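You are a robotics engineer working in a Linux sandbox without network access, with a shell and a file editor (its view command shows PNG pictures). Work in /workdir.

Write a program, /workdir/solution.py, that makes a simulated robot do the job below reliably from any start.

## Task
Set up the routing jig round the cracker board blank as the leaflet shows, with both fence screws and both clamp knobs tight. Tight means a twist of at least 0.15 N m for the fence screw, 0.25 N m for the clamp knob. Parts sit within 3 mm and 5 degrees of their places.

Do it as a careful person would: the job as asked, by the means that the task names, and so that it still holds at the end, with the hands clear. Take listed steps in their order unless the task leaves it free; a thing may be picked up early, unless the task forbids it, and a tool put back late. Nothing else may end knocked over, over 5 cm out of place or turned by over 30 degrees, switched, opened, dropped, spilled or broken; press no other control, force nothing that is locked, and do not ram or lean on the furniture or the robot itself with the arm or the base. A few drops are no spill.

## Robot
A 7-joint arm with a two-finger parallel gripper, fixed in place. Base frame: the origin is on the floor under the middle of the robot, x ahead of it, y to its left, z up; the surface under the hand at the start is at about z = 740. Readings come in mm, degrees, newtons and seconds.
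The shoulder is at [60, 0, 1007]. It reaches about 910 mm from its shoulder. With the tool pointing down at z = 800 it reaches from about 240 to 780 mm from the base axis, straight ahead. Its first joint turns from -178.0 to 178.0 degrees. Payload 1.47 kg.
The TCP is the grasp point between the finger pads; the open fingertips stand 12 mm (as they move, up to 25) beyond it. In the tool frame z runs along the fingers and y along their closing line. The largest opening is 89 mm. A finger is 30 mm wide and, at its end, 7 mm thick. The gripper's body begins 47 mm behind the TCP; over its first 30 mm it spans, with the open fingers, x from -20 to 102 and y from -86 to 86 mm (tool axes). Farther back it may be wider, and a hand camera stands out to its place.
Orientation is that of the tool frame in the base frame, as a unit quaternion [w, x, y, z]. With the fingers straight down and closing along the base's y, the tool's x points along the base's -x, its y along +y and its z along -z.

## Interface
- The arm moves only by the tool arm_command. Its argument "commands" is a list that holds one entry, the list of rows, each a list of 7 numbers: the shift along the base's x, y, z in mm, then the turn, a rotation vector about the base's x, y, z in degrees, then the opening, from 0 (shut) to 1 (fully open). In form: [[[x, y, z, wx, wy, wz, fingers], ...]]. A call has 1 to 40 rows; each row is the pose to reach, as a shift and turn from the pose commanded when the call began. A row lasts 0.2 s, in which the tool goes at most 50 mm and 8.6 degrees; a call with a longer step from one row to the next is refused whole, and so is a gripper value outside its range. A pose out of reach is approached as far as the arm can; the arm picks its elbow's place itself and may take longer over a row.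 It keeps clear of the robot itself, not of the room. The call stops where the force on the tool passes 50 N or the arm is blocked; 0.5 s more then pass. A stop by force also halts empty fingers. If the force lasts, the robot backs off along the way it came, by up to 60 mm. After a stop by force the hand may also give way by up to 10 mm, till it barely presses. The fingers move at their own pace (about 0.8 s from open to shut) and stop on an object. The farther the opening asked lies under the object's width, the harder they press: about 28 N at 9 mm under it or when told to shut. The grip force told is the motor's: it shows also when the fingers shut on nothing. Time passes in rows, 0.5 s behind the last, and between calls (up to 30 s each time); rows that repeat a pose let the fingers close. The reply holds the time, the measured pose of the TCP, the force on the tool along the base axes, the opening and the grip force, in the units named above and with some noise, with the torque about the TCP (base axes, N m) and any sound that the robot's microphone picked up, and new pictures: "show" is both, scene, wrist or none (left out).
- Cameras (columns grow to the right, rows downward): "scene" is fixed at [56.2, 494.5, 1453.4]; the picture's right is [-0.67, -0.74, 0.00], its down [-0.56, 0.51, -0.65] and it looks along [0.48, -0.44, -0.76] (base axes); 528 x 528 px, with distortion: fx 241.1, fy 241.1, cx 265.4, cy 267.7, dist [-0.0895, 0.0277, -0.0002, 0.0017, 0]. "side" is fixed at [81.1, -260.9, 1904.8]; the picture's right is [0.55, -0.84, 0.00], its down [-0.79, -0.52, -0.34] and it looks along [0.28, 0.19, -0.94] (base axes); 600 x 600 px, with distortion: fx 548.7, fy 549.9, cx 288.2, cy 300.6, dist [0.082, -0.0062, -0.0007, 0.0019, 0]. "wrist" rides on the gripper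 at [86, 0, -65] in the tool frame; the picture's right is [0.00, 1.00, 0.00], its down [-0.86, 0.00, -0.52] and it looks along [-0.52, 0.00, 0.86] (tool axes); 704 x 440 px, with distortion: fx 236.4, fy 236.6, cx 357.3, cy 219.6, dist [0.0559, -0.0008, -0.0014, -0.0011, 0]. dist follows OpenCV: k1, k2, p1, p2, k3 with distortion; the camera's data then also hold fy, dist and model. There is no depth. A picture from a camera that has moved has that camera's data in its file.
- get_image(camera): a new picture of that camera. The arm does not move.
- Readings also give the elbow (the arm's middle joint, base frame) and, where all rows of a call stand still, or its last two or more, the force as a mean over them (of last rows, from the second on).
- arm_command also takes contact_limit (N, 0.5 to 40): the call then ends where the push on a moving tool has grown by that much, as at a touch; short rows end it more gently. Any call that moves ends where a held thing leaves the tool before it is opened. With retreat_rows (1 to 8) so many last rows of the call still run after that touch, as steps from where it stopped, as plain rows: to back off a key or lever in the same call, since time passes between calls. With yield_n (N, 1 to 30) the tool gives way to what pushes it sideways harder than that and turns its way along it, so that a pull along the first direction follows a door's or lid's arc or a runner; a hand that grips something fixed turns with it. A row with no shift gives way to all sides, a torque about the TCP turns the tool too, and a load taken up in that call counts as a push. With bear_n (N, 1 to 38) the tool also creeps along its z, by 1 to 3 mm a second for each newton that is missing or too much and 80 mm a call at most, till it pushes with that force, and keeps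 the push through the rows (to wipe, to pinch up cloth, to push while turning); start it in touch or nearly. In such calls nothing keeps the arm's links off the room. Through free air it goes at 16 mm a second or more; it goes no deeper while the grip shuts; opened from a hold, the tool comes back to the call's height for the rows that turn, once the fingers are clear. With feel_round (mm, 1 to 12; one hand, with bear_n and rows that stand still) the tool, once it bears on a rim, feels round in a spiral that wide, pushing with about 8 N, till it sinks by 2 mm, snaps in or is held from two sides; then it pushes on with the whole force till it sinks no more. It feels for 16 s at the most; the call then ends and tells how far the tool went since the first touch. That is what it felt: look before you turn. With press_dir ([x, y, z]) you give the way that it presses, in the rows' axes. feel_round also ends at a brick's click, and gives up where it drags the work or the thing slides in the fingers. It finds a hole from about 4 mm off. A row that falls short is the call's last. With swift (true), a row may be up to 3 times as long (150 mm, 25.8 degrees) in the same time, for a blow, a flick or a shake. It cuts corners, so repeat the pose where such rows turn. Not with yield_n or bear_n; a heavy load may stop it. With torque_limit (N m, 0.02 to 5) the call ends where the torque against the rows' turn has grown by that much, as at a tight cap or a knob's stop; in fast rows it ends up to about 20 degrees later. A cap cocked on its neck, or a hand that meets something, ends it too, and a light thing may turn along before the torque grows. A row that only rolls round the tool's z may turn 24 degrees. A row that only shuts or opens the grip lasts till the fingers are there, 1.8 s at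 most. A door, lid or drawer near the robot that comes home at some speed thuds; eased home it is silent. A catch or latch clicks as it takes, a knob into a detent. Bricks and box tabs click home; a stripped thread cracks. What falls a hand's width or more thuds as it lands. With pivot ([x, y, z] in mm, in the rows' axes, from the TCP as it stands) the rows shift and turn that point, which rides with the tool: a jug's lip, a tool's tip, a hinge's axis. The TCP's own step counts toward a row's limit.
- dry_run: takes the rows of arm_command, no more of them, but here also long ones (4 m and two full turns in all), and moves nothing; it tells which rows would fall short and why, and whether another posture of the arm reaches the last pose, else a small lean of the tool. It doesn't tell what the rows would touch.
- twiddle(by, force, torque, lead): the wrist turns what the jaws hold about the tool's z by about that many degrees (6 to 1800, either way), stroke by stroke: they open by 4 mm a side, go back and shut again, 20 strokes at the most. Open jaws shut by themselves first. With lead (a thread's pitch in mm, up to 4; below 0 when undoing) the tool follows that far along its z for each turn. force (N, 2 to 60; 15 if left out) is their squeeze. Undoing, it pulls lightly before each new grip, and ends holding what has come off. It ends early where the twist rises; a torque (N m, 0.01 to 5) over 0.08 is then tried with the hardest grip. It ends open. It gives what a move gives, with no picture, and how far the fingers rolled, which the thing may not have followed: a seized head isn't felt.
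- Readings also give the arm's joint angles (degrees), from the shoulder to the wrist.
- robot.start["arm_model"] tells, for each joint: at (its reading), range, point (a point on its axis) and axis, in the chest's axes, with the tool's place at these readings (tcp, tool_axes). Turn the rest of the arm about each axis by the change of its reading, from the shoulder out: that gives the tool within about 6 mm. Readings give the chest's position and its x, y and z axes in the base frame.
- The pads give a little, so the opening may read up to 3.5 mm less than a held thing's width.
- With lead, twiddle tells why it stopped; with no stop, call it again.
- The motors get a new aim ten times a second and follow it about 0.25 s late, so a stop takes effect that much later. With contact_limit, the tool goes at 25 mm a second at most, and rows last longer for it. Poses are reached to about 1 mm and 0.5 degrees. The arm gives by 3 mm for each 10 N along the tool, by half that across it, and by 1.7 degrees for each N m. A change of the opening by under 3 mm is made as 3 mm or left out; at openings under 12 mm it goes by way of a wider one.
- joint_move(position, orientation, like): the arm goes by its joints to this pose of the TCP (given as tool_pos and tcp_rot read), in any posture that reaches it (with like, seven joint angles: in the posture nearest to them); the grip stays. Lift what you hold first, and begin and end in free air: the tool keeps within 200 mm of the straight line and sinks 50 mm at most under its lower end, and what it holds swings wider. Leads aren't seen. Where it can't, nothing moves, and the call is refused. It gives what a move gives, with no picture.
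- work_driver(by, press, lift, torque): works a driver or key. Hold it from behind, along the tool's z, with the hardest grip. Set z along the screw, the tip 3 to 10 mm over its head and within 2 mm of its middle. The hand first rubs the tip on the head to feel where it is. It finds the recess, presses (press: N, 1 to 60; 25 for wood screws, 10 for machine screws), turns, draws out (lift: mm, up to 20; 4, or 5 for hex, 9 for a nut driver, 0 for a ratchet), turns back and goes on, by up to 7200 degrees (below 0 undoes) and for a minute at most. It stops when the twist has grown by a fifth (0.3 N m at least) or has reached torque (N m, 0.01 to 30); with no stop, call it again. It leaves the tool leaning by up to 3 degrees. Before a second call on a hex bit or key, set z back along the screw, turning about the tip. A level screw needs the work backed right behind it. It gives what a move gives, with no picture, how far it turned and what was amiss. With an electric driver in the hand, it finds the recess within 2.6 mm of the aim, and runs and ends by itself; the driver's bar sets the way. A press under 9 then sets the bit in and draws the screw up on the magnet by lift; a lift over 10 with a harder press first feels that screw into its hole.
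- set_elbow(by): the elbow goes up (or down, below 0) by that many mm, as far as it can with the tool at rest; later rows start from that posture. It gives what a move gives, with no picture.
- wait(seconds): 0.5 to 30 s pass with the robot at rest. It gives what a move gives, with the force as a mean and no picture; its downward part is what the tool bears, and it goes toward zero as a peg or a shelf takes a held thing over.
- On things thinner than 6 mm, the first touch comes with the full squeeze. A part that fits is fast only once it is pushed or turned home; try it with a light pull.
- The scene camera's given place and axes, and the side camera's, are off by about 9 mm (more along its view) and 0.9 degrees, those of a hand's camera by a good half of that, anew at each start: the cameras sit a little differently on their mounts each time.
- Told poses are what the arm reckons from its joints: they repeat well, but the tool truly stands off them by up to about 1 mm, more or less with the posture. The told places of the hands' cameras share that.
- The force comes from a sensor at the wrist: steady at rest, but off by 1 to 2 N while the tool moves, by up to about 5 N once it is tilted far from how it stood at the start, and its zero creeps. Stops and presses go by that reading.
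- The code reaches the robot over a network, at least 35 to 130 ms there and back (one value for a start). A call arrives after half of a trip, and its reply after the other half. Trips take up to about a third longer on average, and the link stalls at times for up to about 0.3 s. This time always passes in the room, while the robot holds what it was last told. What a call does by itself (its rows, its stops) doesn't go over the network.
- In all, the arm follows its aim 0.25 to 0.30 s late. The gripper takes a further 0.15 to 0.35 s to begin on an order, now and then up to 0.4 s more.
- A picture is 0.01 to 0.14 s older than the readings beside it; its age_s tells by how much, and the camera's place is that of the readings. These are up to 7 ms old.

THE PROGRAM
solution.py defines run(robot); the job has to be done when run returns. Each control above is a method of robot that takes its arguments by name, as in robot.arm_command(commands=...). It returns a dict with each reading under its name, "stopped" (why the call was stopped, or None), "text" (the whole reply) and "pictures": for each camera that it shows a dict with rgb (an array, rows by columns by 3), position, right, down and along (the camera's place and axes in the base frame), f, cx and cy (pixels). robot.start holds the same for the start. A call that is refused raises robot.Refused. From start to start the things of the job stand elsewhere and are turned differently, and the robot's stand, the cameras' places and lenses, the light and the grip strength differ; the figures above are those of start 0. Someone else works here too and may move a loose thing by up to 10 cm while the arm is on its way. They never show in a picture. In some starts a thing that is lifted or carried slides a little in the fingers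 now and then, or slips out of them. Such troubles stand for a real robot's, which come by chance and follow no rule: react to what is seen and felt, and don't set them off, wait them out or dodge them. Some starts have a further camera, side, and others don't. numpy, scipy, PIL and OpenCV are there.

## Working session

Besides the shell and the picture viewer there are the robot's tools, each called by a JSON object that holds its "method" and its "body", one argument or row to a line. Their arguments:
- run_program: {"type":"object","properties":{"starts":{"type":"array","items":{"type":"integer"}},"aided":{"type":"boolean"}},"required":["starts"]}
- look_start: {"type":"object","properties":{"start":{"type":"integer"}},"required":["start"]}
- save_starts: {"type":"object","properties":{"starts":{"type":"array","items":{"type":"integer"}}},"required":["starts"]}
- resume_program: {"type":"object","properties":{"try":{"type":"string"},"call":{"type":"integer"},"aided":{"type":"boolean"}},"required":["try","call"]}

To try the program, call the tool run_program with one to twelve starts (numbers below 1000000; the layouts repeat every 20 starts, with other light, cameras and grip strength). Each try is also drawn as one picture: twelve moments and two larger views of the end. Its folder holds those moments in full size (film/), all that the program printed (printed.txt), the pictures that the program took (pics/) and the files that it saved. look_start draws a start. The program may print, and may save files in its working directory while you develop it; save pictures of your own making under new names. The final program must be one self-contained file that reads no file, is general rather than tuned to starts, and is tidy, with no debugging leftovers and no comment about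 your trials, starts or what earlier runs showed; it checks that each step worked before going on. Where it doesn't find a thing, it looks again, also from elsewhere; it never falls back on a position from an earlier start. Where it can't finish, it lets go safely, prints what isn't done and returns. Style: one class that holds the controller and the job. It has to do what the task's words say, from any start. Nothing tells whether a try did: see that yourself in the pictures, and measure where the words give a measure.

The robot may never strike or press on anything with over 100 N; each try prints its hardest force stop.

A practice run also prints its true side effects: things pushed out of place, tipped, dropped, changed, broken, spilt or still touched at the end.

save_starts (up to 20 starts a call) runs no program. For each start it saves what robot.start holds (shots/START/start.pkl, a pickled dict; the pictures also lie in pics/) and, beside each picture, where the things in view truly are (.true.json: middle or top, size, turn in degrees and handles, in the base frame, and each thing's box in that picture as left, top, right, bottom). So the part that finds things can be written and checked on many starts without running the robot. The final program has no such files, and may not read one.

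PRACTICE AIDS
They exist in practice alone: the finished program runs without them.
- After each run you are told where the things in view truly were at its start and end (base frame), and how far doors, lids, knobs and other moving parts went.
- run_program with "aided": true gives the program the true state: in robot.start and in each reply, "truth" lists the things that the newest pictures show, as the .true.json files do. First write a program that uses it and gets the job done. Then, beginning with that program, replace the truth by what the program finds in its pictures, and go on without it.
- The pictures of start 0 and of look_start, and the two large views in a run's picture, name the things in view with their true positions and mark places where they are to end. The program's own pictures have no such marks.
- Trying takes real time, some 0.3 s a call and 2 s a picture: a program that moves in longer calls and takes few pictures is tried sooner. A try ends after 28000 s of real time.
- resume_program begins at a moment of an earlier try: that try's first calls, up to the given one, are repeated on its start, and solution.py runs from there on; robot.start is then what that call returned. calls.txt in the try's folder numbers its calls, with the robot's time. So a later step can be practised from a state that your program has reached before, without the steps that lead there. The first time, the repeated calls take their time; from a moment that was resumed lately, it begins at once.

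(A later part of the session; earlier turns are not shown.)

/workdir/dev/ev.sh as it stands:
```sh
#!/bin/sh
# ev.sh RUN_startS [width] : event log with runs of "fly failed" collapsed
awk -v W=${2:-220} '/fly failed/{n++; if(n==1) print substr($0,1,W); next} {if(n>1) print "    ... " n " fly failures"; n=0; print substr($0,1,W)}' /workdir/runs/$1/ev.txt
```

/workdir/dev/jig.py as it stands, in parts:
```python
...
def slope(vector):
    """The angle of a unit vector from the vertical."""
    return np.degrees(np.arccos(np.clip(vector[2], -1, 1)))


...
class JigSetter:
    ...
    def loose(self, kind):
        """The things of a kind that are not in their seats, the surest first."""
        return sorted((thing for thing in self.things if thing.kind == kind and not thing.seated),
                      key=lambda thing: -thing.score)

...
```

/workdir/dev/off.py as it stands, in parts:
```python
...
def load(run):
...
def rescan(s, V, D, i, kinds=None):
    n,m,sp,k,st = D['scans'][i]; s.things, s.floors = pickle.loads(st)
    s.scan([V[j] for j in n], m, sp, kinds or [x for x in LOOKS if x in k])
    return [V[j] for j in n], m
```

```bash
cd /workdir; ls runs/027_start512; ls runs/027_start512/pics | tail -50 | tr '\n' ' '; cat runs/027_start512/printed.txt | tail -5; cat dev/dbg.py
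```

```text
calls.txt
ev.txt
film
film.png
log.pkl
pics
printed.txt
solution.py
708_wrist.json 708_wrist.png 711_wrist.json 711_wrist.png 713_wrist.json 713_wrist.png 715_wrist.json 715_wrist.png 718_wrist.json 718_wrist.png 720_wrist.json 720_wrist.png 723_wrist.json 723_wrist.png 726_wrist.json 726_wrist.png 728_wrist.json 728_wrist.png 730_wrist.json 730_wrist.png 733_wrist.json 733_wrist.png 735_wrist.json 735_wrist.png 737_wrist.json 737_wrist.png 740_wrist.json 740_wrist.png 742_wrist.json 742_wrist.png 744_wrist.json 744_wrist.png 747_wrist.json 747_wrist.png 749_wrist.json 749_wrist.png 751_wrist.json 751_wrist.png 755_wrist.json 755_wrist.png 757_wrist.json 757_wrist.png 759_wrist.json 759_wrist.png 762_wrist.json 762_wrist.png 764_wrist.json 764_wrist.png 766_wrist.json 766_wrist.png Stopped: the key did not go into its place. Not done: screw, peg, blank, template, post, bar, knob.


import pickle, time, traceback
np.set_printoptions(suppress=True, precision=1, linewidth=200)
def tl(R): return np.degrees(np.arcsin(np.clip(-R[2, 0], -1, 1)))
class Count:
    def __init__(s, robot): s.r = robot; s.n = 0; s.start = robot.start; s.Refused = robot.Refused; s.refused = []
    def __getattr__(s, k):
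        def f(**a):
            s.n += 1
            try: return getattr(s.r, k)(**a)
            except s.Refused as e:
                s.refused.append(str(e)[:70]); raise
        return f
class Dbg(JigSetter):
    def __init__(s, robot):
        s.T = {}; s.log = []; s.t0 = time.time(); s.scans = []; s.now = []; s.gauges = []; s.ev = open('ev.txt', 'w', buffering=1); s.plans = []
        s.stats = []; s.seens = []
        super().__init__(Count(robot))
    def say(s, *a): print('#%d %ds' % (s.robot.n, s.reply.get('clock', 0)), *a, file=s.ev)
    def J(s, p): return (s.jig.R.T @ (p - s.jig.p)).round(1)
    def note(s, r):
        if r.get('truth') and r.get('pictures'): s.now = r['truth']
        super().note(r)
        if r.get('stopped') and 'as much as was asked' not in r['stopped']: s.say('   STOP', r['stopped'], s.force)
        if 'twid' in r.get('text', '') or 'rolled' in r.get('text', ''): s.say('   TW', ' | '.join(l for l in r['text'].split('\n') if 'roll' in l or 'stop' in l or 'sound' in l), s.J(s.p), 'j7', s.joints[6])
        elif 'sound' in r.get('text', ''): s.say('   SOUND', [l for l in r['text'].split('\n') if 'sound' in l])
        return r
    def snap(s):
        v = super().snap(); v.n = len(s.log)
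        s.log.append({k: x for k, x in vars(v).items() if k not in ('tints', 'smooth', 'open', 'rgb')})
        s.log[-1]['truth'] = s.reply.get('truth')
        return v
    def state(s): return pickle.dumps((s.things, s.floors))
    def scan(s, views, middle, span, kinds):
        s.scans.append(([v.n for v in views], middle, span, list(kinds), s.state()))
        super().scan(views, middle, span, kinds)
        if span[0] > 100: s.say('  scan', len(s.scans) - 1, s.J(middle), span, ' '.join('%s:%s' % (k, ','.join('%.2f' % t.score for t in s.loose(k))) for k in kinds))
    def err(s, t, back=3):
        L = [o for v in s.log[-back:] for o in v['truth'] or [] if o['name'].split()[-1] == t.kind]
        if not L: return ''
        b = min(L, key=lambda o: np.linalg.norm(t.p - o['centre']))
        return 'err %s t%s' % ((t.p - b['centre']).round(1), b['tilt'])
    def d(s, t, back=3): return 'None' if t is None else '%s %.2f %s t%.0f y%.1f %s' % (t.kind, t.score, s.J(t.p), slope(t.R[:, 2]), bearing(s.jig.R.T @ t.R[:, 0]), s.err(t, back))
    def inspect(s, part):
        k = len(s.scans); r = super().inspect(part)
        s.say(' inspect', k, s.d(r) if r else 'NONE for ' + s.d(part)); return r
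    def deliver(s, h, to_seat):
        s.stats.append(s.held.kind[:2] + ('' if to_seat else '>'))
        return super().deliver(h, to_seat)
    def drive(s, seat):
        s.tw = []; s.driving = s.on_jig(*seat) + 17 * UP; s.say('  drive', seat, 'arc', len(s.key_arc(s.driving + 87 * UP)), 'tilt %.0f' % tl(s.R))
        r = super().drive(seat); s.driving = None; s.say('  drive', r, ' '.join(s.tw)); s.stats.append('D' if r else 'NODRIVE'); return r
    driving = None
    def tipat(s):
        k = s.load_pose(); return str(s.jig.R.T @ (k.p - 87 * k.R[:, 2] - s.driving)).replace('  ', ' ').replace('[ ', '[')
    def plan_relay(s, part, seat):
        s.plans.append((part, seat, s.state())); r = super().plan_relay(part, seat)
        if r is None: s.say(' NO PLAN', len(s.plans) - 1); s.stats.append('noplan')
        return r
    def has_moved(s, part):
        r = super().has_moved(part)
        if r: s.say('  MOVED?', len(s.log) - 1, s.err(part, 1)); s.stats.append('moved')
        return r
    def take(s, part, hold, check):
        h = hold; ax = h.goal[1] @ h.load.R.T
        s.say('  take cost %.1f tilt %.0f wr %.0f open %.0f/%.0f load %s drop %.1f gap %.1f -> tilt %.0f wr %.0f %s' % (h.cost, tl(h.R), s.wrist_turn(h.p, h.R), h.opening, h.width, h.load.p, h.drop, h.gap, tl(ax), s.wrist_turn(h.goal[0], ax), s.J(h.goal[0]).round()))
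        s.hold = hold; r = super().take(part, hold, check)
        if not r: s.say('  take FAILED'); s.stats.append('notaken')
        return r
    def grip(s, w):
        super().grip(w)
        if w == 0 and getattr(s, 'hold', None) is not None and np.linalg.norm(s.p - s.hold.p) < 8:
            s.say('  gripped %.1f off %s F %s' % (s.width, (s.p - s.hold.p), s.force))
    def gauge(s):
        a = s.held; n = len(s.log); super().gauge(); b = s.held
        tip = lambda k: k.p - 87 * k.R[:, 2]
        o = [o for o in (s.log[-1]['truth'] or []) if 'key' in o['name']]
        s.gauges.append((len(s.log) - 1, a, b))
        s.say('  gauge', len(s.log) > n and n, 'c', a.p, b.p - a.p, 'tip', tip(b) - tip(a), o and 'mid err %s t%s' % ((b.p - 39 * b.R[:, 2] - (o[0]['centre'] - s.p) @ s.R), o[0]['tilt']))
    def fly(s, p, R, untangle=True):
        if not untangle: s.say('   untangled', s.J(s.p), s.joints)
        r = super().fly(p, R, untangle)
        if not r and untangle and s.jig is not None and s.inverse(p, R) is not None: s.say('   fly failed', s.J(s.p), s.J(p), 'tilt %.0f wr %.0f' % (tl(R), s.wrist_turn(p, R)), len(s.robot.refused)); s.robot.refused = []
        return r
    def carry(s, p, R):
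        r = super().carry(p, R)
        if not r: s.say('  carry FAILED', s.J(s.p), s.J(p), s.width)
        return r
    def insert(s, goal, drop, n):
        s.goal = goal; s.probes = []; r = super().insert(goal, drop, n)
        s.say('  insert', r, ' '.join(s.probes)); s.stats.append(str(len(s.probes)) if r else 'NOTIN'); s.goal = None
        return r
    def push(s, rest, depth=0.0):
        r = super().push(rest, depth)
        if getattr(s, 'goal', None) is not None and s.held is not None and np.ndim(rest):
            s.probes.append(('%s%s' % (s.jig.R.T @ (s.load_pose().p - s.goal[0]), (s.jig.R.T @ r).round())).replace('. ', ' ').replace('.]', ']').replace('  ', ' ').replace('[ ', '['))
        return r
    def feels_walls(s):
        s.walls = []; r = super().feels_walls(); s.say('  walls', r, s.walls); s.walls = None; s.stats.append('W' if r else 'NOWALL'); return r
    walls = None
    def feel(s, p, R, force=4.0, step=1.5):
        a = s.p; r = super().feel(p, R, force, step)
        if s.walls is not None: s.walls.append('%.1f %s' % (np.linalg.norm(s.p - a), s.force))
        return r
    def recover(s, kind):
        s.say('  LOST', kind, s.J(s.p)); s.stats.append('LOST'); return super().recover(kind)
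    def put_aside(s):
        s.say('  put aside'); return super().put_aside()
    def fit(s, kind, poses):
        s.say('==', kind, s.J(poses[0][0]), '%ds real' % (time.time() - s.t0)); return super().fit(kind, poses)
    def spin(s, part, seat):
        s.tw = []; r = super().spin(part, seat); s.say('  spin', r, ' '.join(s.tw)); s.stats.append('T' if r else 'NOTTIGHT'); return r
    tw = []
    def roll(s, angle, step, lead=0.0, **o):
        a = s.wrist_turn(s.p, s.R); w = s.width; t = s.driving is not None and s.tipat(); super().roll(angle, step, lead, **o)
        if angle < -9 and t: s.tw.append('%s>%s%.0f%s' % (t, s.tipat(), s.wrist_turn(s.p, s.R) - a, '!' if s.reply['stopped'] else ''))
        elif angle < -20: s.tw.append('[%.0f w%.1f>%.1f T%.2f%s]' % (s.wrist_turn(s.p, s.R) - a, w, s.width, s.reply['torque'][2], '!' if s.reply['stopped'] else ''))
    def twist(s):
        r = super().twist(); s.tw.append('%.2f' % r); return r
    def seen_at(s, kind, pose):
        s.seens.append((len(s.log), kind, pose, s.state())); r = super().seen_at(kind, pose)
        s.say(' seen_at', len(s.seens) - 1, s.d(r, 2), 'miss', s.jig.R.T @ (r.p - pose[0])); return r
    def find(s, *a):
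        if time.time() - s.t0 > CAP: raise TimeoutError()
        return super().find(*a)
    def save(s):
        pickle.dump(dict(log=s.log, scans=s.scans, mount=s.mount, cast=s.cast, jig=s.jig, things=s.things, floors=s.floors, gauges=s.gauges, plans=s.plans, seens=s.seens,
                         start={k: v for k, v in s.robot.start.items() if k != 'pictures'}), open('log.pkl', 'wb'))


CAP = 7000
def run(robot):
    s = Dbg(robot)
    try:
        job(s) if 'job' in globals() else s.work()
    except Exception:
        traceback.print_exc(file=s.ev); print(traceback.format_exc()[-400:])
    finally:
        s.save(); s.say('END %ds real' % (time.time() - s.t0), ' '.join(s.stats))
```

```bash
cd /workdir; sed -n 455,606p runs/027_start512/calls.txt | cut -c1-170 | head -90; cat dev/off.py dev/show.py
```

```text
455 827.7 s arm_command
456 828.7 s arm_command
457 830.2 s arm_command
458 831.6 s arm_command
459 834.6 s arm_command
460 835.4 s arm_command
461 840.4 s arm_command
462 841.3 s arm_command
463 842.3 s arm_command
464 843.3 s arm_command
465 844.2 s arm_command
466 845.4 s arm_command
467 846.4 s arm_command
468 847.3 s arm_command
469 848.3 s arm_command
470 849.3 s arm_command
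471 850.9 s arm_command
472 851.8 s arm_command
473 852.8 s arm_command
474 853.8 s arm_command
475 854.7 s arm_command
476 856.9 s arm_command
477 858.0 s arm_command
478 858.8 s arm_command
479 859.8 s arm_command
480 860.8 s arm_command
481 861.7 s arm_command
482 862.7 s arm_command
483 865.4 s arm_command
484 866.6 s arm_command
485 867.4 s arm_command
486 868.3 s arm_command
487 869.3 s arm_command
488 870.4 s arm_command
489 871.3 s arm_command
490 874.0 s arm_command
491 875.2 s arm_command
492 876.0 s arm_command
493 876.9 s arm_command
494 877.9 s arm_command
495 878.9 s arm_command
496 879.8 s arm_command
497 882.5 s arm_command
498 883.7 s arm_command
499 884.5 s arm_command
500 885.4 s arm_command
501 886.4 s arm_command
502 887.4 s arm_command
503 888.3 s arm_command
504 891.5 s arm_command
505 892.6 s arm_command
506 893.4 s arm_command
507 894.4 s arm_command
508 895.3 s arm_command
509 896.3 s arm_command
510 897.3 s arm_command
511 899.9 s arm_command
512 901.1 s arm_command
513 902.6 s arm_command
514 904.3 s arm_command
515 905.3 s arm_command
516 906.2 s arm_command
517 907.2 s arm_command
518 908.4 s arm_command
519 909.4 s arm_command
520 910.3 s arm_command
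521 911.3 s arm_command
522 912.2 s arm_command
523 913.8 s arm_command
524 914.8 s arm_command
525 915.7 s arm_command
526 916.7 s arm_command
527 917.7 s arm_command
528 919.5 s arm_command
529 920.7 s arm_command
530 921.5 s arm_command
531 922.8 s arm_command
532 927.3 s arm_command
533 928.1 s arm_command
534 933.1 s arm_command
535 934.0 s arm_command
536 935.0 s arm_command
537 936.0 s arm_command
538 936.9 s arm_command
539 938.1 s arm_command
540 939.1 s arm_command
541 940.0 s arm_command
542 941.0 s arm_command
543 942.0 s arm_command
544 943.7 s arm_command
import pickle, sys, importlib
sys.path.insert(0,'/workdir/dev')
from jig import *
import jig
from cam import save, grid
np.set_printoptions(suppress=True, precision=2, linewidth=170)
class Fake:
    start = pickle.load(open('/workdir/shots/0/start.pkl','rb'))
    class Refused(Exception): pass
def load(run):
    D = pickle.load(open(f'/workdir/runs/{run}/log.pkl','rb'))
    f = Fake()
    if 'start' in D: f.start = D['start']
    s = JigSetter(f); s.mount=D['mount']; s.cast=D['cast']; s.jig=D['jig']; s.things=D['things']; s.floors=D['floors']
    import glob; files = sorted(glob.glob(f'/workdir/runs/{run}/pics/*_wrist.png'), key=lambda f: int(f.split('/')[-1].split('_')[0]))[1:]
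    class V:
        c = {}
        def __len__(self): return len(D['log'])
        def __getitem__(self, i):
            if i not in self.c:
                v = Record(**D['log'][i]); v.rgb = (v.rgb if 'rgb' in D['log'][i] else cv2.imread(files[i])[..., ::-1]).astype(np.uint8); s.aim(v); s.prepare(v); self.c[i] = v
            return self.c[i]
    return s, V(), D
def overlay(s, t, v, h=40, z=5, others=(), dots=True):
    c = s.project(v, t.p); M = np.array([[z,0,z*(h-c[0])],[0,z,z*(h-c[1])]])
    im = np.clip(cv2.warpAffine(v.rgb, M, (int(2*h*z),int(2*h*z)), flags=cv2.INTER_CUBIC),0,255).astype(np.uint8)
    if dots:
        E, sil = s.visible_edges(t, v, list(others))
        if len(E):
            px = s.project(v, t.p + E[:, :3] @ t.R.T)
            for q, k in zip(px*z + M[:,2], sil):
                cv2.circle(im, (int(round(q[0])), int(round(q[1]))), 1 if z>2 else 0, (255,0,255) if k else (0,255,255), -1)
    return im
def nearest_truth(D, t):
    L = D['T'].get(t.kind) if 'T' in D else [o for v in D['log'] for o in v['truth'] or [] if o['name'].split()[-1] == t.kind]
    return L and min(L, key=lambda o: np.linalg.norm(t.p - o['centre']))
def desc(s, D, t):
    b = nearest_truth(D, t)
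    j = s.jig.R.T @ (t.p - s.jig.p)
    return '%-9s %.2f jig %s tilt %3.0f %s' % (t.kind, t.score, j.round(1), slope(t.R[:,2]), 'err %s tilt %s' % ((t.p - b['centre']).round(1), b['tilt']) if b else '')
def rescan(s, V, D, i, kinds=None):
    n,m,sp,k,st = D['scans'][i]; s.things, s.floors = pickle.loads(st)
    s.scan([V[j] for j in n], m, sp, kinds or [x for x in LOOKS if x in k])
    return [V[j] for j in n], m
from off import *
import time
def tl(R): return np.degrees(np.arcsin(np.clip(-R[2,0],-1,1)))
def show(s,h):
    if h is None: return 'None'
    ax=h.goal[1]@h.load.R.T
    return 'cost %.1f tilt %.0f wrist %.0f open %.0f/%.0f load %s drop %.1f gap %.1f -> tilt %.0f wrist %.0f at %s'%(h.cost,tl(h.R),s.wrist_turn(h.p,h.R),h.opening,h.width,h.load.p.round(1),h.drop,h.gap,tl(ax),s.wrist_turn(h.goal[0],ax),(s.jig.R.T@(h.goal[0]-s.jig.p)).round(0))
```

```bash
cd /workdir/dev; cat > o80.py <<'E'
from show import *
s,V,D=load('027_start512')
for i in (0,8,10,12):
    n,m,sp,k,st=D['scans'][i]; print(i,n,k)
things,floors=pickle.loads(D['scans'][10][4])
for t in things:
    if t.kind in('key','key holder','post','peg','bar','knob','screw'): print(t.kind,(s.jig.R.T@(t.p-s.jig.p)).round(1),round(slope(t.R[:,2])))
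ims=[]
for n in (D['scans'][8][0][0],D['scans'][8][0][-1],61,62,63,64,65,66,67,68):
    print(n,(s.jig.R.T@(V[n].p-s.jig.p)).round(0))
ims=[V[n].rgb for n in (61,63,64,66,67,68)]
im=np.vstack([np.hstack(ims[i:i+2]) for i in (0,2,4)])
cv2.imwrite('/workdir/pics/a.png',im[...,::-1])
E
python3 o80.py
```

```text
0 [1, 2, 3, 4, 5, 6, 7, 8, 9, 10, 11, 12, 13, 14, 15, 16] ['fence', 'blank', 'template', 'key', 'bar', 'knob', 'post', 'peg', 'socket', 'screw']
8 [44, 45, 46, 47, 48, 49, 50, 51] ['fence', 'blank', 'template', 'key', 'bar', 'knob', 'post', 'peg', 'socket', 'screw']
10 [60, 61, 62] ['key', 'bar', 'knob', 'post', 'peg', 'socket', 'screw']
12 [69, 70, 71] ['key']
screw [45. 57. 11.] 0
key [475.1  34.8  76. ] 0
bar [319.8  -5.1  -3. ] 0
bar [296.9  87.   -3. ] 0
knob [432.4 -96.2   2. ] 0
post [-16.1 233.6   3.8] 90
post [ 257.2 -152.1   11.5] 0
peg [ 363.5 -170.7    3. ] 0
peg [ 212.1 -182.6   -6. ] 0
peg [ 169.6 -183.7   -6. ] 0
knob [526.9 -82.3   2. ] 0
key holder [475.1  34.8 -11. ] 0
screw [-45.  57.  11.] 0
44 [-444. -128.  224.]
51 [ 443. -128.  224.]
61 [443. -72. 117.]
62 [473.  26. 163.]
63 [471.  35. 139.]
64 [ -0. -46. 120.]
65 [ -1. -46. 120.]
66 [ -1. -47. 120.]
67 [  0. -46. 119.]
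68 [  1. -48. 123.]
```

View /workdir/pics/a.png

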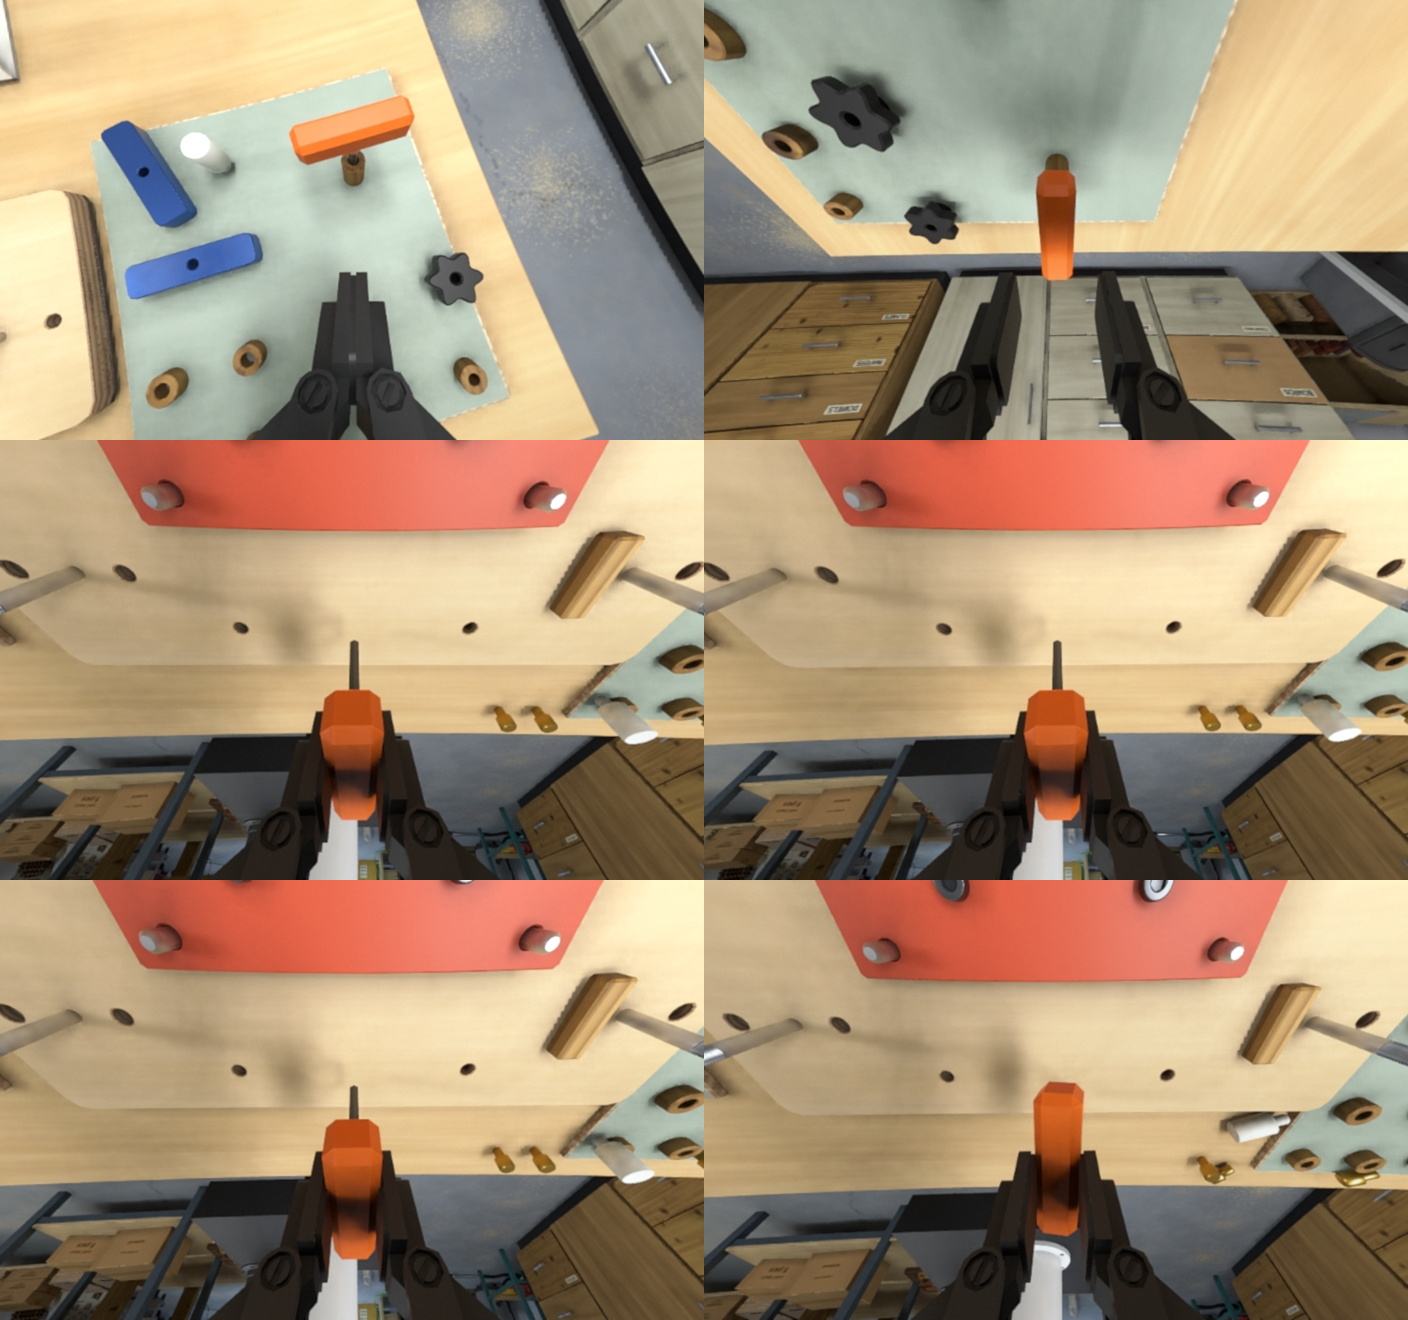

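```bash
cd /workdir; sh dev/ev.sh 027_start515 200 | cut -c1-200 | head -24; grep -h "gauge" runs/02[4-7]_*/ev.txt | awk '{print}' | python3 -c "
import sys,re,numpy as np
L=[]
for l in sys.stdin:
    m=re.search(r'tip \[([^\]]*)\]',l)
    if m: L.append([float(x) for x in m.group(1).split()])
L=np.array(L); d=np.linalg.norm(L,axis=1); print(len(L),[(t,(d>t).sum()) for t in (0.5,1,2,4,8)])
"
```

```text
#35 56s   scan 0 [-0. 10.  0.] (600, 250) fence:0.54 blank:0.69 template:0.58 key:0.84 bar:0.75,0.74 knob:0.82,0.55 post:0.57,0.57 peg:0.77,0.68,0.63 socket:0.84,0.79,0.79,0.74,0.73,0.66,0.61 screw:0.
#35 56s == fence [ 0.  43.5 10. ] 322s real
#42 100s  inspect 1 fence 0.74 [-227.2 -152.8   -2.6] t4 y-173.0 
#42 100s   take cost 6.1 tilt -0 wr 81 open 68/52 load [-0.  -0.  14.6] drop 0.0 gap 1.2 -> tilt 4 wr -74 [ 0. 44. 10.]
#54 122s   gripped 52.0 off [ 0.7  0.4 -0.9] F [-0.9  0.4  5.3]
#74 156s   insert True [0.4 0.1 30.8][1 1 -0] [0.4 0.1 30.8][1 1 -0] [0.7 0.5 -0.6][-0 0 0]
#81 169s  seen_at 0 fence 0.82 [-0.2 43.4 10. ] t1 y-0.1  miss [-0.2 -0.1 -0. ]
#81 169s == screw [45. 57. 16.] 420s real
#88 180s  inspect 2 screw 0.84 [ 437.3 -177.    -5.4] t83 y167.3 
#88 180s   take cost 1.7 tilt -0 wr -66 open 29/13 load [ 8.9  0.  22.8] drop 0.0 gap 3.5 -> tilt -0 wr -53 [ -0. -55.   6.]
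#97 222s   take FAILED
#104 232s  inspect 3 screw 0.83 [ 437.4 -177.    -5.4] t83 y110.6 
#104 232s   take cost 2.5 tilt -0 wr 114 open 29/13 load [-8.9 -0.  22.8] drop 0.0 gap 3.5 -> tilt 0 wr 19 [ -0. -55.   6.]
#112 269s   take FAILED
#119 280s  inspect 4 screw 0.82 [ 437.5 -177.2   -5.4] t83 y161.4 
#119 280s   take cost 4.4 tilt -20 wr -67 open 29/13 load [ 3.6  0.  27.1] drop 0.0 gap 1.3 -> tilt -20 wr -62 [ -0. -55.   6.]
#127 317s   take FAILED
#134 329s  inspect 5 screw 0.82 [ 437.3 -177.1   -5.4] t83 y-171.6 
#134 329s   take cost 5.9 tilt -0 wr -66 open 29/13 load [10.9 -0.  22.8] drop 0.0 gap 3.4 -> tilt -0 wr -59 [ -0. -55.   6.]
#139 365s   take FAILED
#146 376s  inspect 6 screw 0.83 [ 437.5 -177.2   -5.4] t83 y157.0 
#146 376s   take cost 6.6 tilt -0 wr 114 open 29/13 load [-10.9   0.   22.8] drop 0.0 gap 3.5 -> tilt 0 wr 18 [ -0. -55.   6.]
#154 410s   take FAILED
#161 421s  inspect 7 screw 0.84 [ 437.3 -177.1   -5.4] t83 y166.6 
291 [(0.5, np.int64(92)), (1, np.int64(53)), (2, np.int64(39)), (4, np.int64(32)), (8, np.int64(7))]
```

```bash
cd /workdir; grep -n "" runs/027_start502/ev.txt | cut -c1-210 | sed -n 1,75p
```

```text
1:#35 63s   scan 0 [ 0. 10.  0.] (600, 250) fence:0.82 blank:0.70 template:0.61 key:0.85 bar:0.79,0.78 knob:0.85,0.67 post:0.58,0.58 peg:0.80,0.77,0.68 socket:0.79,0.76,0.76,0.74,0.70,0.61,0.53 screw:0.74,0.73
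2:#35 63s == fence [ 0.  43.5 10. ] 317s real
3:#42 110s  inspect 1 fence 0.82 [-404.4 -160.5   -1. ] t0 y2.8 
4:#42 110s   take cost 3.3 tilt -0 wr 48 open 68/52 load [ 0.   0.  13.9] drop 0.0 gap 1.7 -> tilt -0 wr 95 [ 0. 44. 10.]
5:#56 132s   gripped 52.1 off [-0.4  0.3 -0.9] F [-0.1 -1.   5.5]
6:#76 167s   insert True [-0.3 0.3 30.8][-1 -1 -0] [-0.3 0.3 30.8][-2 -1 -0] [-0.7 0.2 -0.5][-0 0 0]
7:#83 180s  seen_at 0 fence 0.85 [-0.2 43.5  9.6] t1 y-0.5  miss [-0.2  0.  -0.4]
8:#83 180s == screw [45. 57. 16.] 419s real
9:#90 192s  inspect 2 screw 0.80 [ 479.7 -175.1   -5.4] t83 y124.8 
10:#90 192s   take cost 9.1 tilt -0 wr -27 open 23/7 load [-6.9  0.  21.4] drop 0.0 gap 2.3 -> tilt -0 wr -38 [  0. -55.   6.]
11:#100 238s   gripped 6.5 off [ 0.1 -0.   0.6] F [-0.1 -0.1 -0.5]
12:#114 268s  inspect 3 screw 0.76 [  0.4 -54.4   5.6] t83 y168.1 
13:#114 268s   take cost 16.6 tilt -50 wr -42 open 29/13 load [-2.9  0.  32.1] drop 9.0 gap 1.0 -> tilt 33 wr -40 [45. 57. 16.]
14:#126 291s   gripped 12.9 off [ 0.1 -0.1  0.5] F [-0.2 -0.3 -0.6]
15:#127 293s    STOP stopped in row 7: the held thing left the tool; the commanded pose is now the measured one [-0.2 -0.4 -0.6]
16:#127 293s   carry FAILED [-15.8 -70.   65. ] [60.3 69.8 76.2] 0.0
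17:#127 293s   LOST screw [-15.8 -70.   65. ]
18:#135 307s   scan 4 [  0.7 -54.5   0. ] (200, 200) screw:0.79,0.75
19:#142 319s  inspect 5 screw 0.70 [  9.7 -62.2   5.6] t83 y-155.4 
20:#142 319s   take cost 0.8 tilt -0 wr -18 open 29/13 load [12.9  0.  22.8] drop 0.0 gap 3.5 -> tilt -0 wr -38 [-80. -55.   6.]
21:#156 368s   gripped 12.9 off [-0.4  0.3  0.3] F [-0.6 -0.3 -0.6]
22:#157 370s    STOP stopped in row 7: the held thing left the tool; the commanded pose is now the measured one [-0.8  0.1 -0.7]
23:#157 370s   carry FAILED [  4.4 -73.7  56.7] [-87.6 -65.8  53.7] 0.0
24:#157 370s   LOST screw [  4.4 -73.7  56.7]
25:#165 385s   scan 6 [ 10.1 -61.9   0. ] (200, 200) screw:0.79,0.75
26:#172 397s  inspect 7 screw 0.73 [ 24.8 -67.6   5.6] t83 y-171.6 
27:#172 397s   take cost 0.8 tilt -0 wr -1 open 29/13 load [12.9 -0.  22.8] drop 0.0 gap 3.5 -> tilt 0 wr -38 [-80. -55.   6.]
28:#183 442s   gripped 12.9 off [-0.1  0.4  0.5] F [-0.3 -0.4 -0.6]
29:#197 469s  inspect 8 screw 0.72 [-79.2 -56.    5.6] t83 y168.3 
30:#197 469s   take cost 16.7 tilt -50 wr -39 open 29/13 load [-2.9 -0.  32.1] drop 9.0 gap 1.0 -> tilt 33 wr -49 [45. 57. 16.]
31:#215 498s   gripped 12.9 off [ 0.1 -0.2  0.7] F [-0.2  0.1 -0.8]
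32:#238 531s   insert True [-0.3 0.1 17.1][0 0 -0] [-0.3 0.1 17 ][0 0 -0] [-0.4 0.2 8.4][0 0 1]
33:#245 545s  seen_at 1 screw 0.45 [44.3 56.8 15.2] t2 y-165.1  miss [-0.7 -0.2 -0.8]
34:#303 649s   spin True 0.00 [-295 w12.9>12.9 T0.04] -0.01 [-301 w13.3>13.3 T0.06] 0.00 [-301 w13.3>13.3 T0.01] -0.01 [-301 w13.3>12.9 T0.02] 0.01 [-301 w12.9>13.3 T0.04] 0.01 [-300 w13.3>13.3 T0.04]
35:#310 663s  seen_at 2 screw 0.54 [44.4 57.2 10.8] t2 y-166.1  miss [-0.6  0.2 -0.2]
36:#310 663s == screw [-45.  57.  16.] 1105s real
37:#317 677s  inspect 9 screw 0.78 [ 546.6 -148.9   -8.5] t109 y-14.1 
38:#317 677s   take cost 10.7 tilt 10 wr -82 open 18/7 load [10.9  0.  24. ] drop 0.0 gap 1.0 -> tilt -16 wr -80 [  0. -55.  10.]
39:#328 724s   gripped 6.1 off [-1.   1.5 -0.5] F [-1.7  1.3  3.8]
40:#333 738s    STOP stopped in row 15: the force on the tool passed its limit at 65 N (the readings are from after the stop); the commanded pose is now the measured one [0.  1.1 0.1]
41:#334 739s    STOP stopped in row 1: the force on the tool passed its limit at 67 N (the readings are from after the stop); the commanded pose is now the measured one [-1.   0.2  3. ]
42:#343 755s  inspect 10 screw 0.79 [ -1.7 -57.6   5.6] t83 y108.5 
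43:#343 755s   take cost 16.9 tilt 20 wr -79 open 29/13 load [-7.6 -0.  28.6] drop 10.2 gap 1.3 -> tilt -63 wr 39 [-45.  57.  16.]
44:#361 783s   gripped 12.9 off [ 0.2 -0.1  0.5] F [-0.2  0.9 -0.6]
45:#382 815s   insert True [-0.2 0.2 16.8][0 -0 -0] [-0.2 0.2 16.8][0 -0 -0] [-0.2 -0.1 9.4][-0 -0 -0]
46:#389 829s  seen_at 3 screw 0.71 [-45.7  57.3  15.4] t1 y-76.2  miss [-0.7  0.3 -0.6]
47:#450 940s   spin True 0.00 [-255 w12.9>12.9 T0.01] 0.00 [-300 w12.9>12.9 T-0.01] 0.02 [-301 w12.9>12.9 T0.03] 0.00 [-300 w12.9>12.9 T-0.01] 0.01 [-301 w12.9>13.3 T0.09] 0.01 [-301 w13.3>11.8 T0.01]
48:#456 952s  seen_at 4 screw 0.53 [-45.3  57.4  10.7] t1 y-78.4  miss [-0.3  0.4 -0.3]
49:#463 965s  inspect 11 key 0.87 [474.8  34.3  76. ] t0 y180.0 
50:#463 965s   take cost 5.5 tilt 20 wr 133 open 36/20 load [-2.7  0.   8.9] drop 0.0 gap 20.0 -> tilt 20 wr 134 [475.  34.  76.]
51:#477 992s   gripped 20.1 off [-0.3 -0.6  0. ] F [-0.3  0.9 -0.2]
52:#478 995s   drive (45, 57, 11) arc 25 tilt 20
53:#479 1000s    STOP stopped in row 20: the held thing left the tool; the commanded pose is now the measured one [-0.3  0.9 -0.6]
54:#479 1000s   carry FAILED [  0.4 -45.1 119.7] [ -0.  -44.6 119.4] 0.0
55:#479 1000s   gauge False c [-2.6  0.   8.8] [0. 0. 0.] tip [0. 0. 0.] []
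56:#479 1000s   carry FAILED [  0.4 -45.1 119.7] [ 39.6  57.  142.4] 0.0
57:#479 1000s   drive False 
58:#479 1000s   drive (-45, 57, 11) arc 25 tilt 20
59:#480 1002s   drive False 
60:#480 1002s   carry FAILED [  0.4 -44.9 132.3] [ -0.  -44.6 119.4] 0.0
61:#480 1002s   gauge False c [-2.6  0.   8.8] [0. 0. 0.] tip [0. 0. 0.] []
62:#480 1002s   carry FAILED [  0.4 -44.9 132.3] [469.3  34.3 137.4] 0.0
63:#480 1002s   carry FAILED [  0.4 -44.9 132.3] [ -0.  -44.6 119.4] 0.0
64:#480 1002s   gauge False c [-2.6  0.   8.8] [0. 0. 0.] tip [0. 0. 0.] []
65:#480 1002s   carry FAILED [  0.4 -44.9 132.3] [469.3  34.3 137.4] 0.0
66:#480 1002s   carry FAILED [  0.4 -44.9 132.3] [ -0.  -44.6 119.4] 0.0
67:#480 1002s   gauge False c [-2.6  0.   8.8] [0. 0. 0.] tip [0. 0. 0.] []
68:#480 1002s   carry FAILED [  0.4 -44.9 132.3] [469.3  34.3 137.4] 0.0
69:#480 1002s   LOST key [  0.4 -44.9 132.3]
70:#488 1018s   scan 12 [  0.4 -50.3   0. ] (200, 200) key:0.81
71:#495 1031s  inspect 13 key 0.73 [-75.4 -38.2  10.2] t90 y-101.1 
72:#495 1031s == key [474.8  34.3  76. ] 1596s real
73:#502 1044s  inspect 14 key 0.74 [-75.1 -38.2  10.1] t90 y-101.1 
74:#502 1044s   take cost 5.2 tilt 10 wr -103 open 87/76 load [-6.  -0.  13.4] drop 0.0 gap 3.4 -> tilt 10 wr -53 [  0. -55.  10.]
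75:#517 1075s   gripped 76.0 off [-0.   0.3  0. ] F [-0.4  1.1 -0.2]
```

```bash
cd /workdir; grep -H "passed its limit\|blocked" runs/0{18,19,2[0-7]}_*/ev.txt | cut -c1-170 | head -30; cd dev; cat > o81.py <<'E'
from show import *
s,V,D=load('027_start515')
n=D['scans'][2][0]; print(n)
vs,m=rescan(s,V,D,2)
for t in s.things:
    if np.linalg.norm(t.p-m)<120: print(t.kind,round(t.score,2),(s.jig.R.T@(t.p-s.jig.p)).round(1),round(slope(t.R[:,2])))
for t in s.floors: print(t.kind,(s.jig.R.T@(t.p-s.jig.p)).round(1),t.layers[0][:3])
sc=min(s.loose('screw'),key=lambda t:np.linalg.norm(t.p-m))
ims=[V[i].rgb for i in n+[n[-1]+1]]
cv2.imwrite('/workdir/pics/a.png',np.vstack([np.hstack(ims[i:i+2]) for i in (0,2)])[...,::-1])
E
python3 o81.py; sed -n 95,112p ../runs/027_start515/calls.txt
```

```text
runs/018_start43/ev.txt:#424 695s    STOP stopped in row 2: the arm was blocked (arm near the robot's body); the commanded pose is now the measured one [-0.7  1.4 -1.3]
runs/018_start43/ev.txt:#425 696s    STOP stopped in row 2: the arm was blocked (arm near the robot's body); the commanded pose is now the measured one [-0.3  1.2 -1. ]
runs/018_start43/ev.txt:#426 697s    STOP stopped in row 1: the arm was blocked (arm near the robot's body); the commanded pose is now the measured one [-0.4  1.1 -1.2]
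runs/018_start43/ev.txt:#427 698s    STOP stopped in row 2: the arm was blocked (arm near the robot's body); the commanded pose is now the measured one [-0.2  1.2 -1.1]
runs/023_start102/ev.txt:#228 600s    STOP stopped in row 17: the arm was blocked (arm near the robot's body); the commanded pose is now the measured one [0.  0.2 1.3]
runs/023_start108/ev.txt:#145 306s    STOP stopped in row 2: the force on the tool passed its limit at 50 N (the readings are from after the stop); the commanded pose is 
runs/027_start502/ev.txt:#333 738s    STOP stopped in row 15: the force on the tool passed its limit at 65 N (the readings are from after the stop); the commanded pose is
runs/027_start502/ev.txt:#334 739s    STOP stopped in row 1: the force on the tool passed its limit at 67 N (the readings are from after the stop); the commanded pose is 
[23, 24, 25]
peg 0.68 [ 355.  -189.6    3. ] 0
socket 0.74 [ 334.8 -159.8   -4.5] 0
socket 0.66 [ 514.9 -160.7   -4.5] 0
socket 0.72 [ 395.3 -159.7   -4.5] 0
screw 0.84 [ 437.3 -177.    -5.4] 83
screw 0.73 [ 492.3 -144.3   -5.4] 83
base [0. 0. 0.] (-20, 0, (0, 0, 232.0, 95.0, 10, 0))
table [0. 0. 0.] (-60, -20, (0, 0, 1500.0, 1500.0, 0, 0))
board [-394.  -43.    0.] (-40, -11, (0, 0, 145.0, 149.99998474121094, 0, 0))
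board [397. -23.   0.] (-40, -11, (0, 0, 165.00001525878906, 151.0, 0, 0))
95 218.0 s arm_command
96 220.2 s arm_command
97 222.2 s arm_command
98 223.9 s arm_command
99 225.2 s joint_move
100 225.9 s arm_command
101 227.4 s joint_move
102 228.2 s arm_command
103 232.1 s joint_move
104 232.9 s arm_command
105 260.2 s joint_move
106 261.8 s arm_command
107 262.8 s arm_command
108 263.8 s arm_command
109 264.8 s arm_command
110 265.8 s arm_command
111 267.8 s arm_command
112 269.9 s arm_commandgrep: runs/019_*/ev.txt: No such file or directory
```

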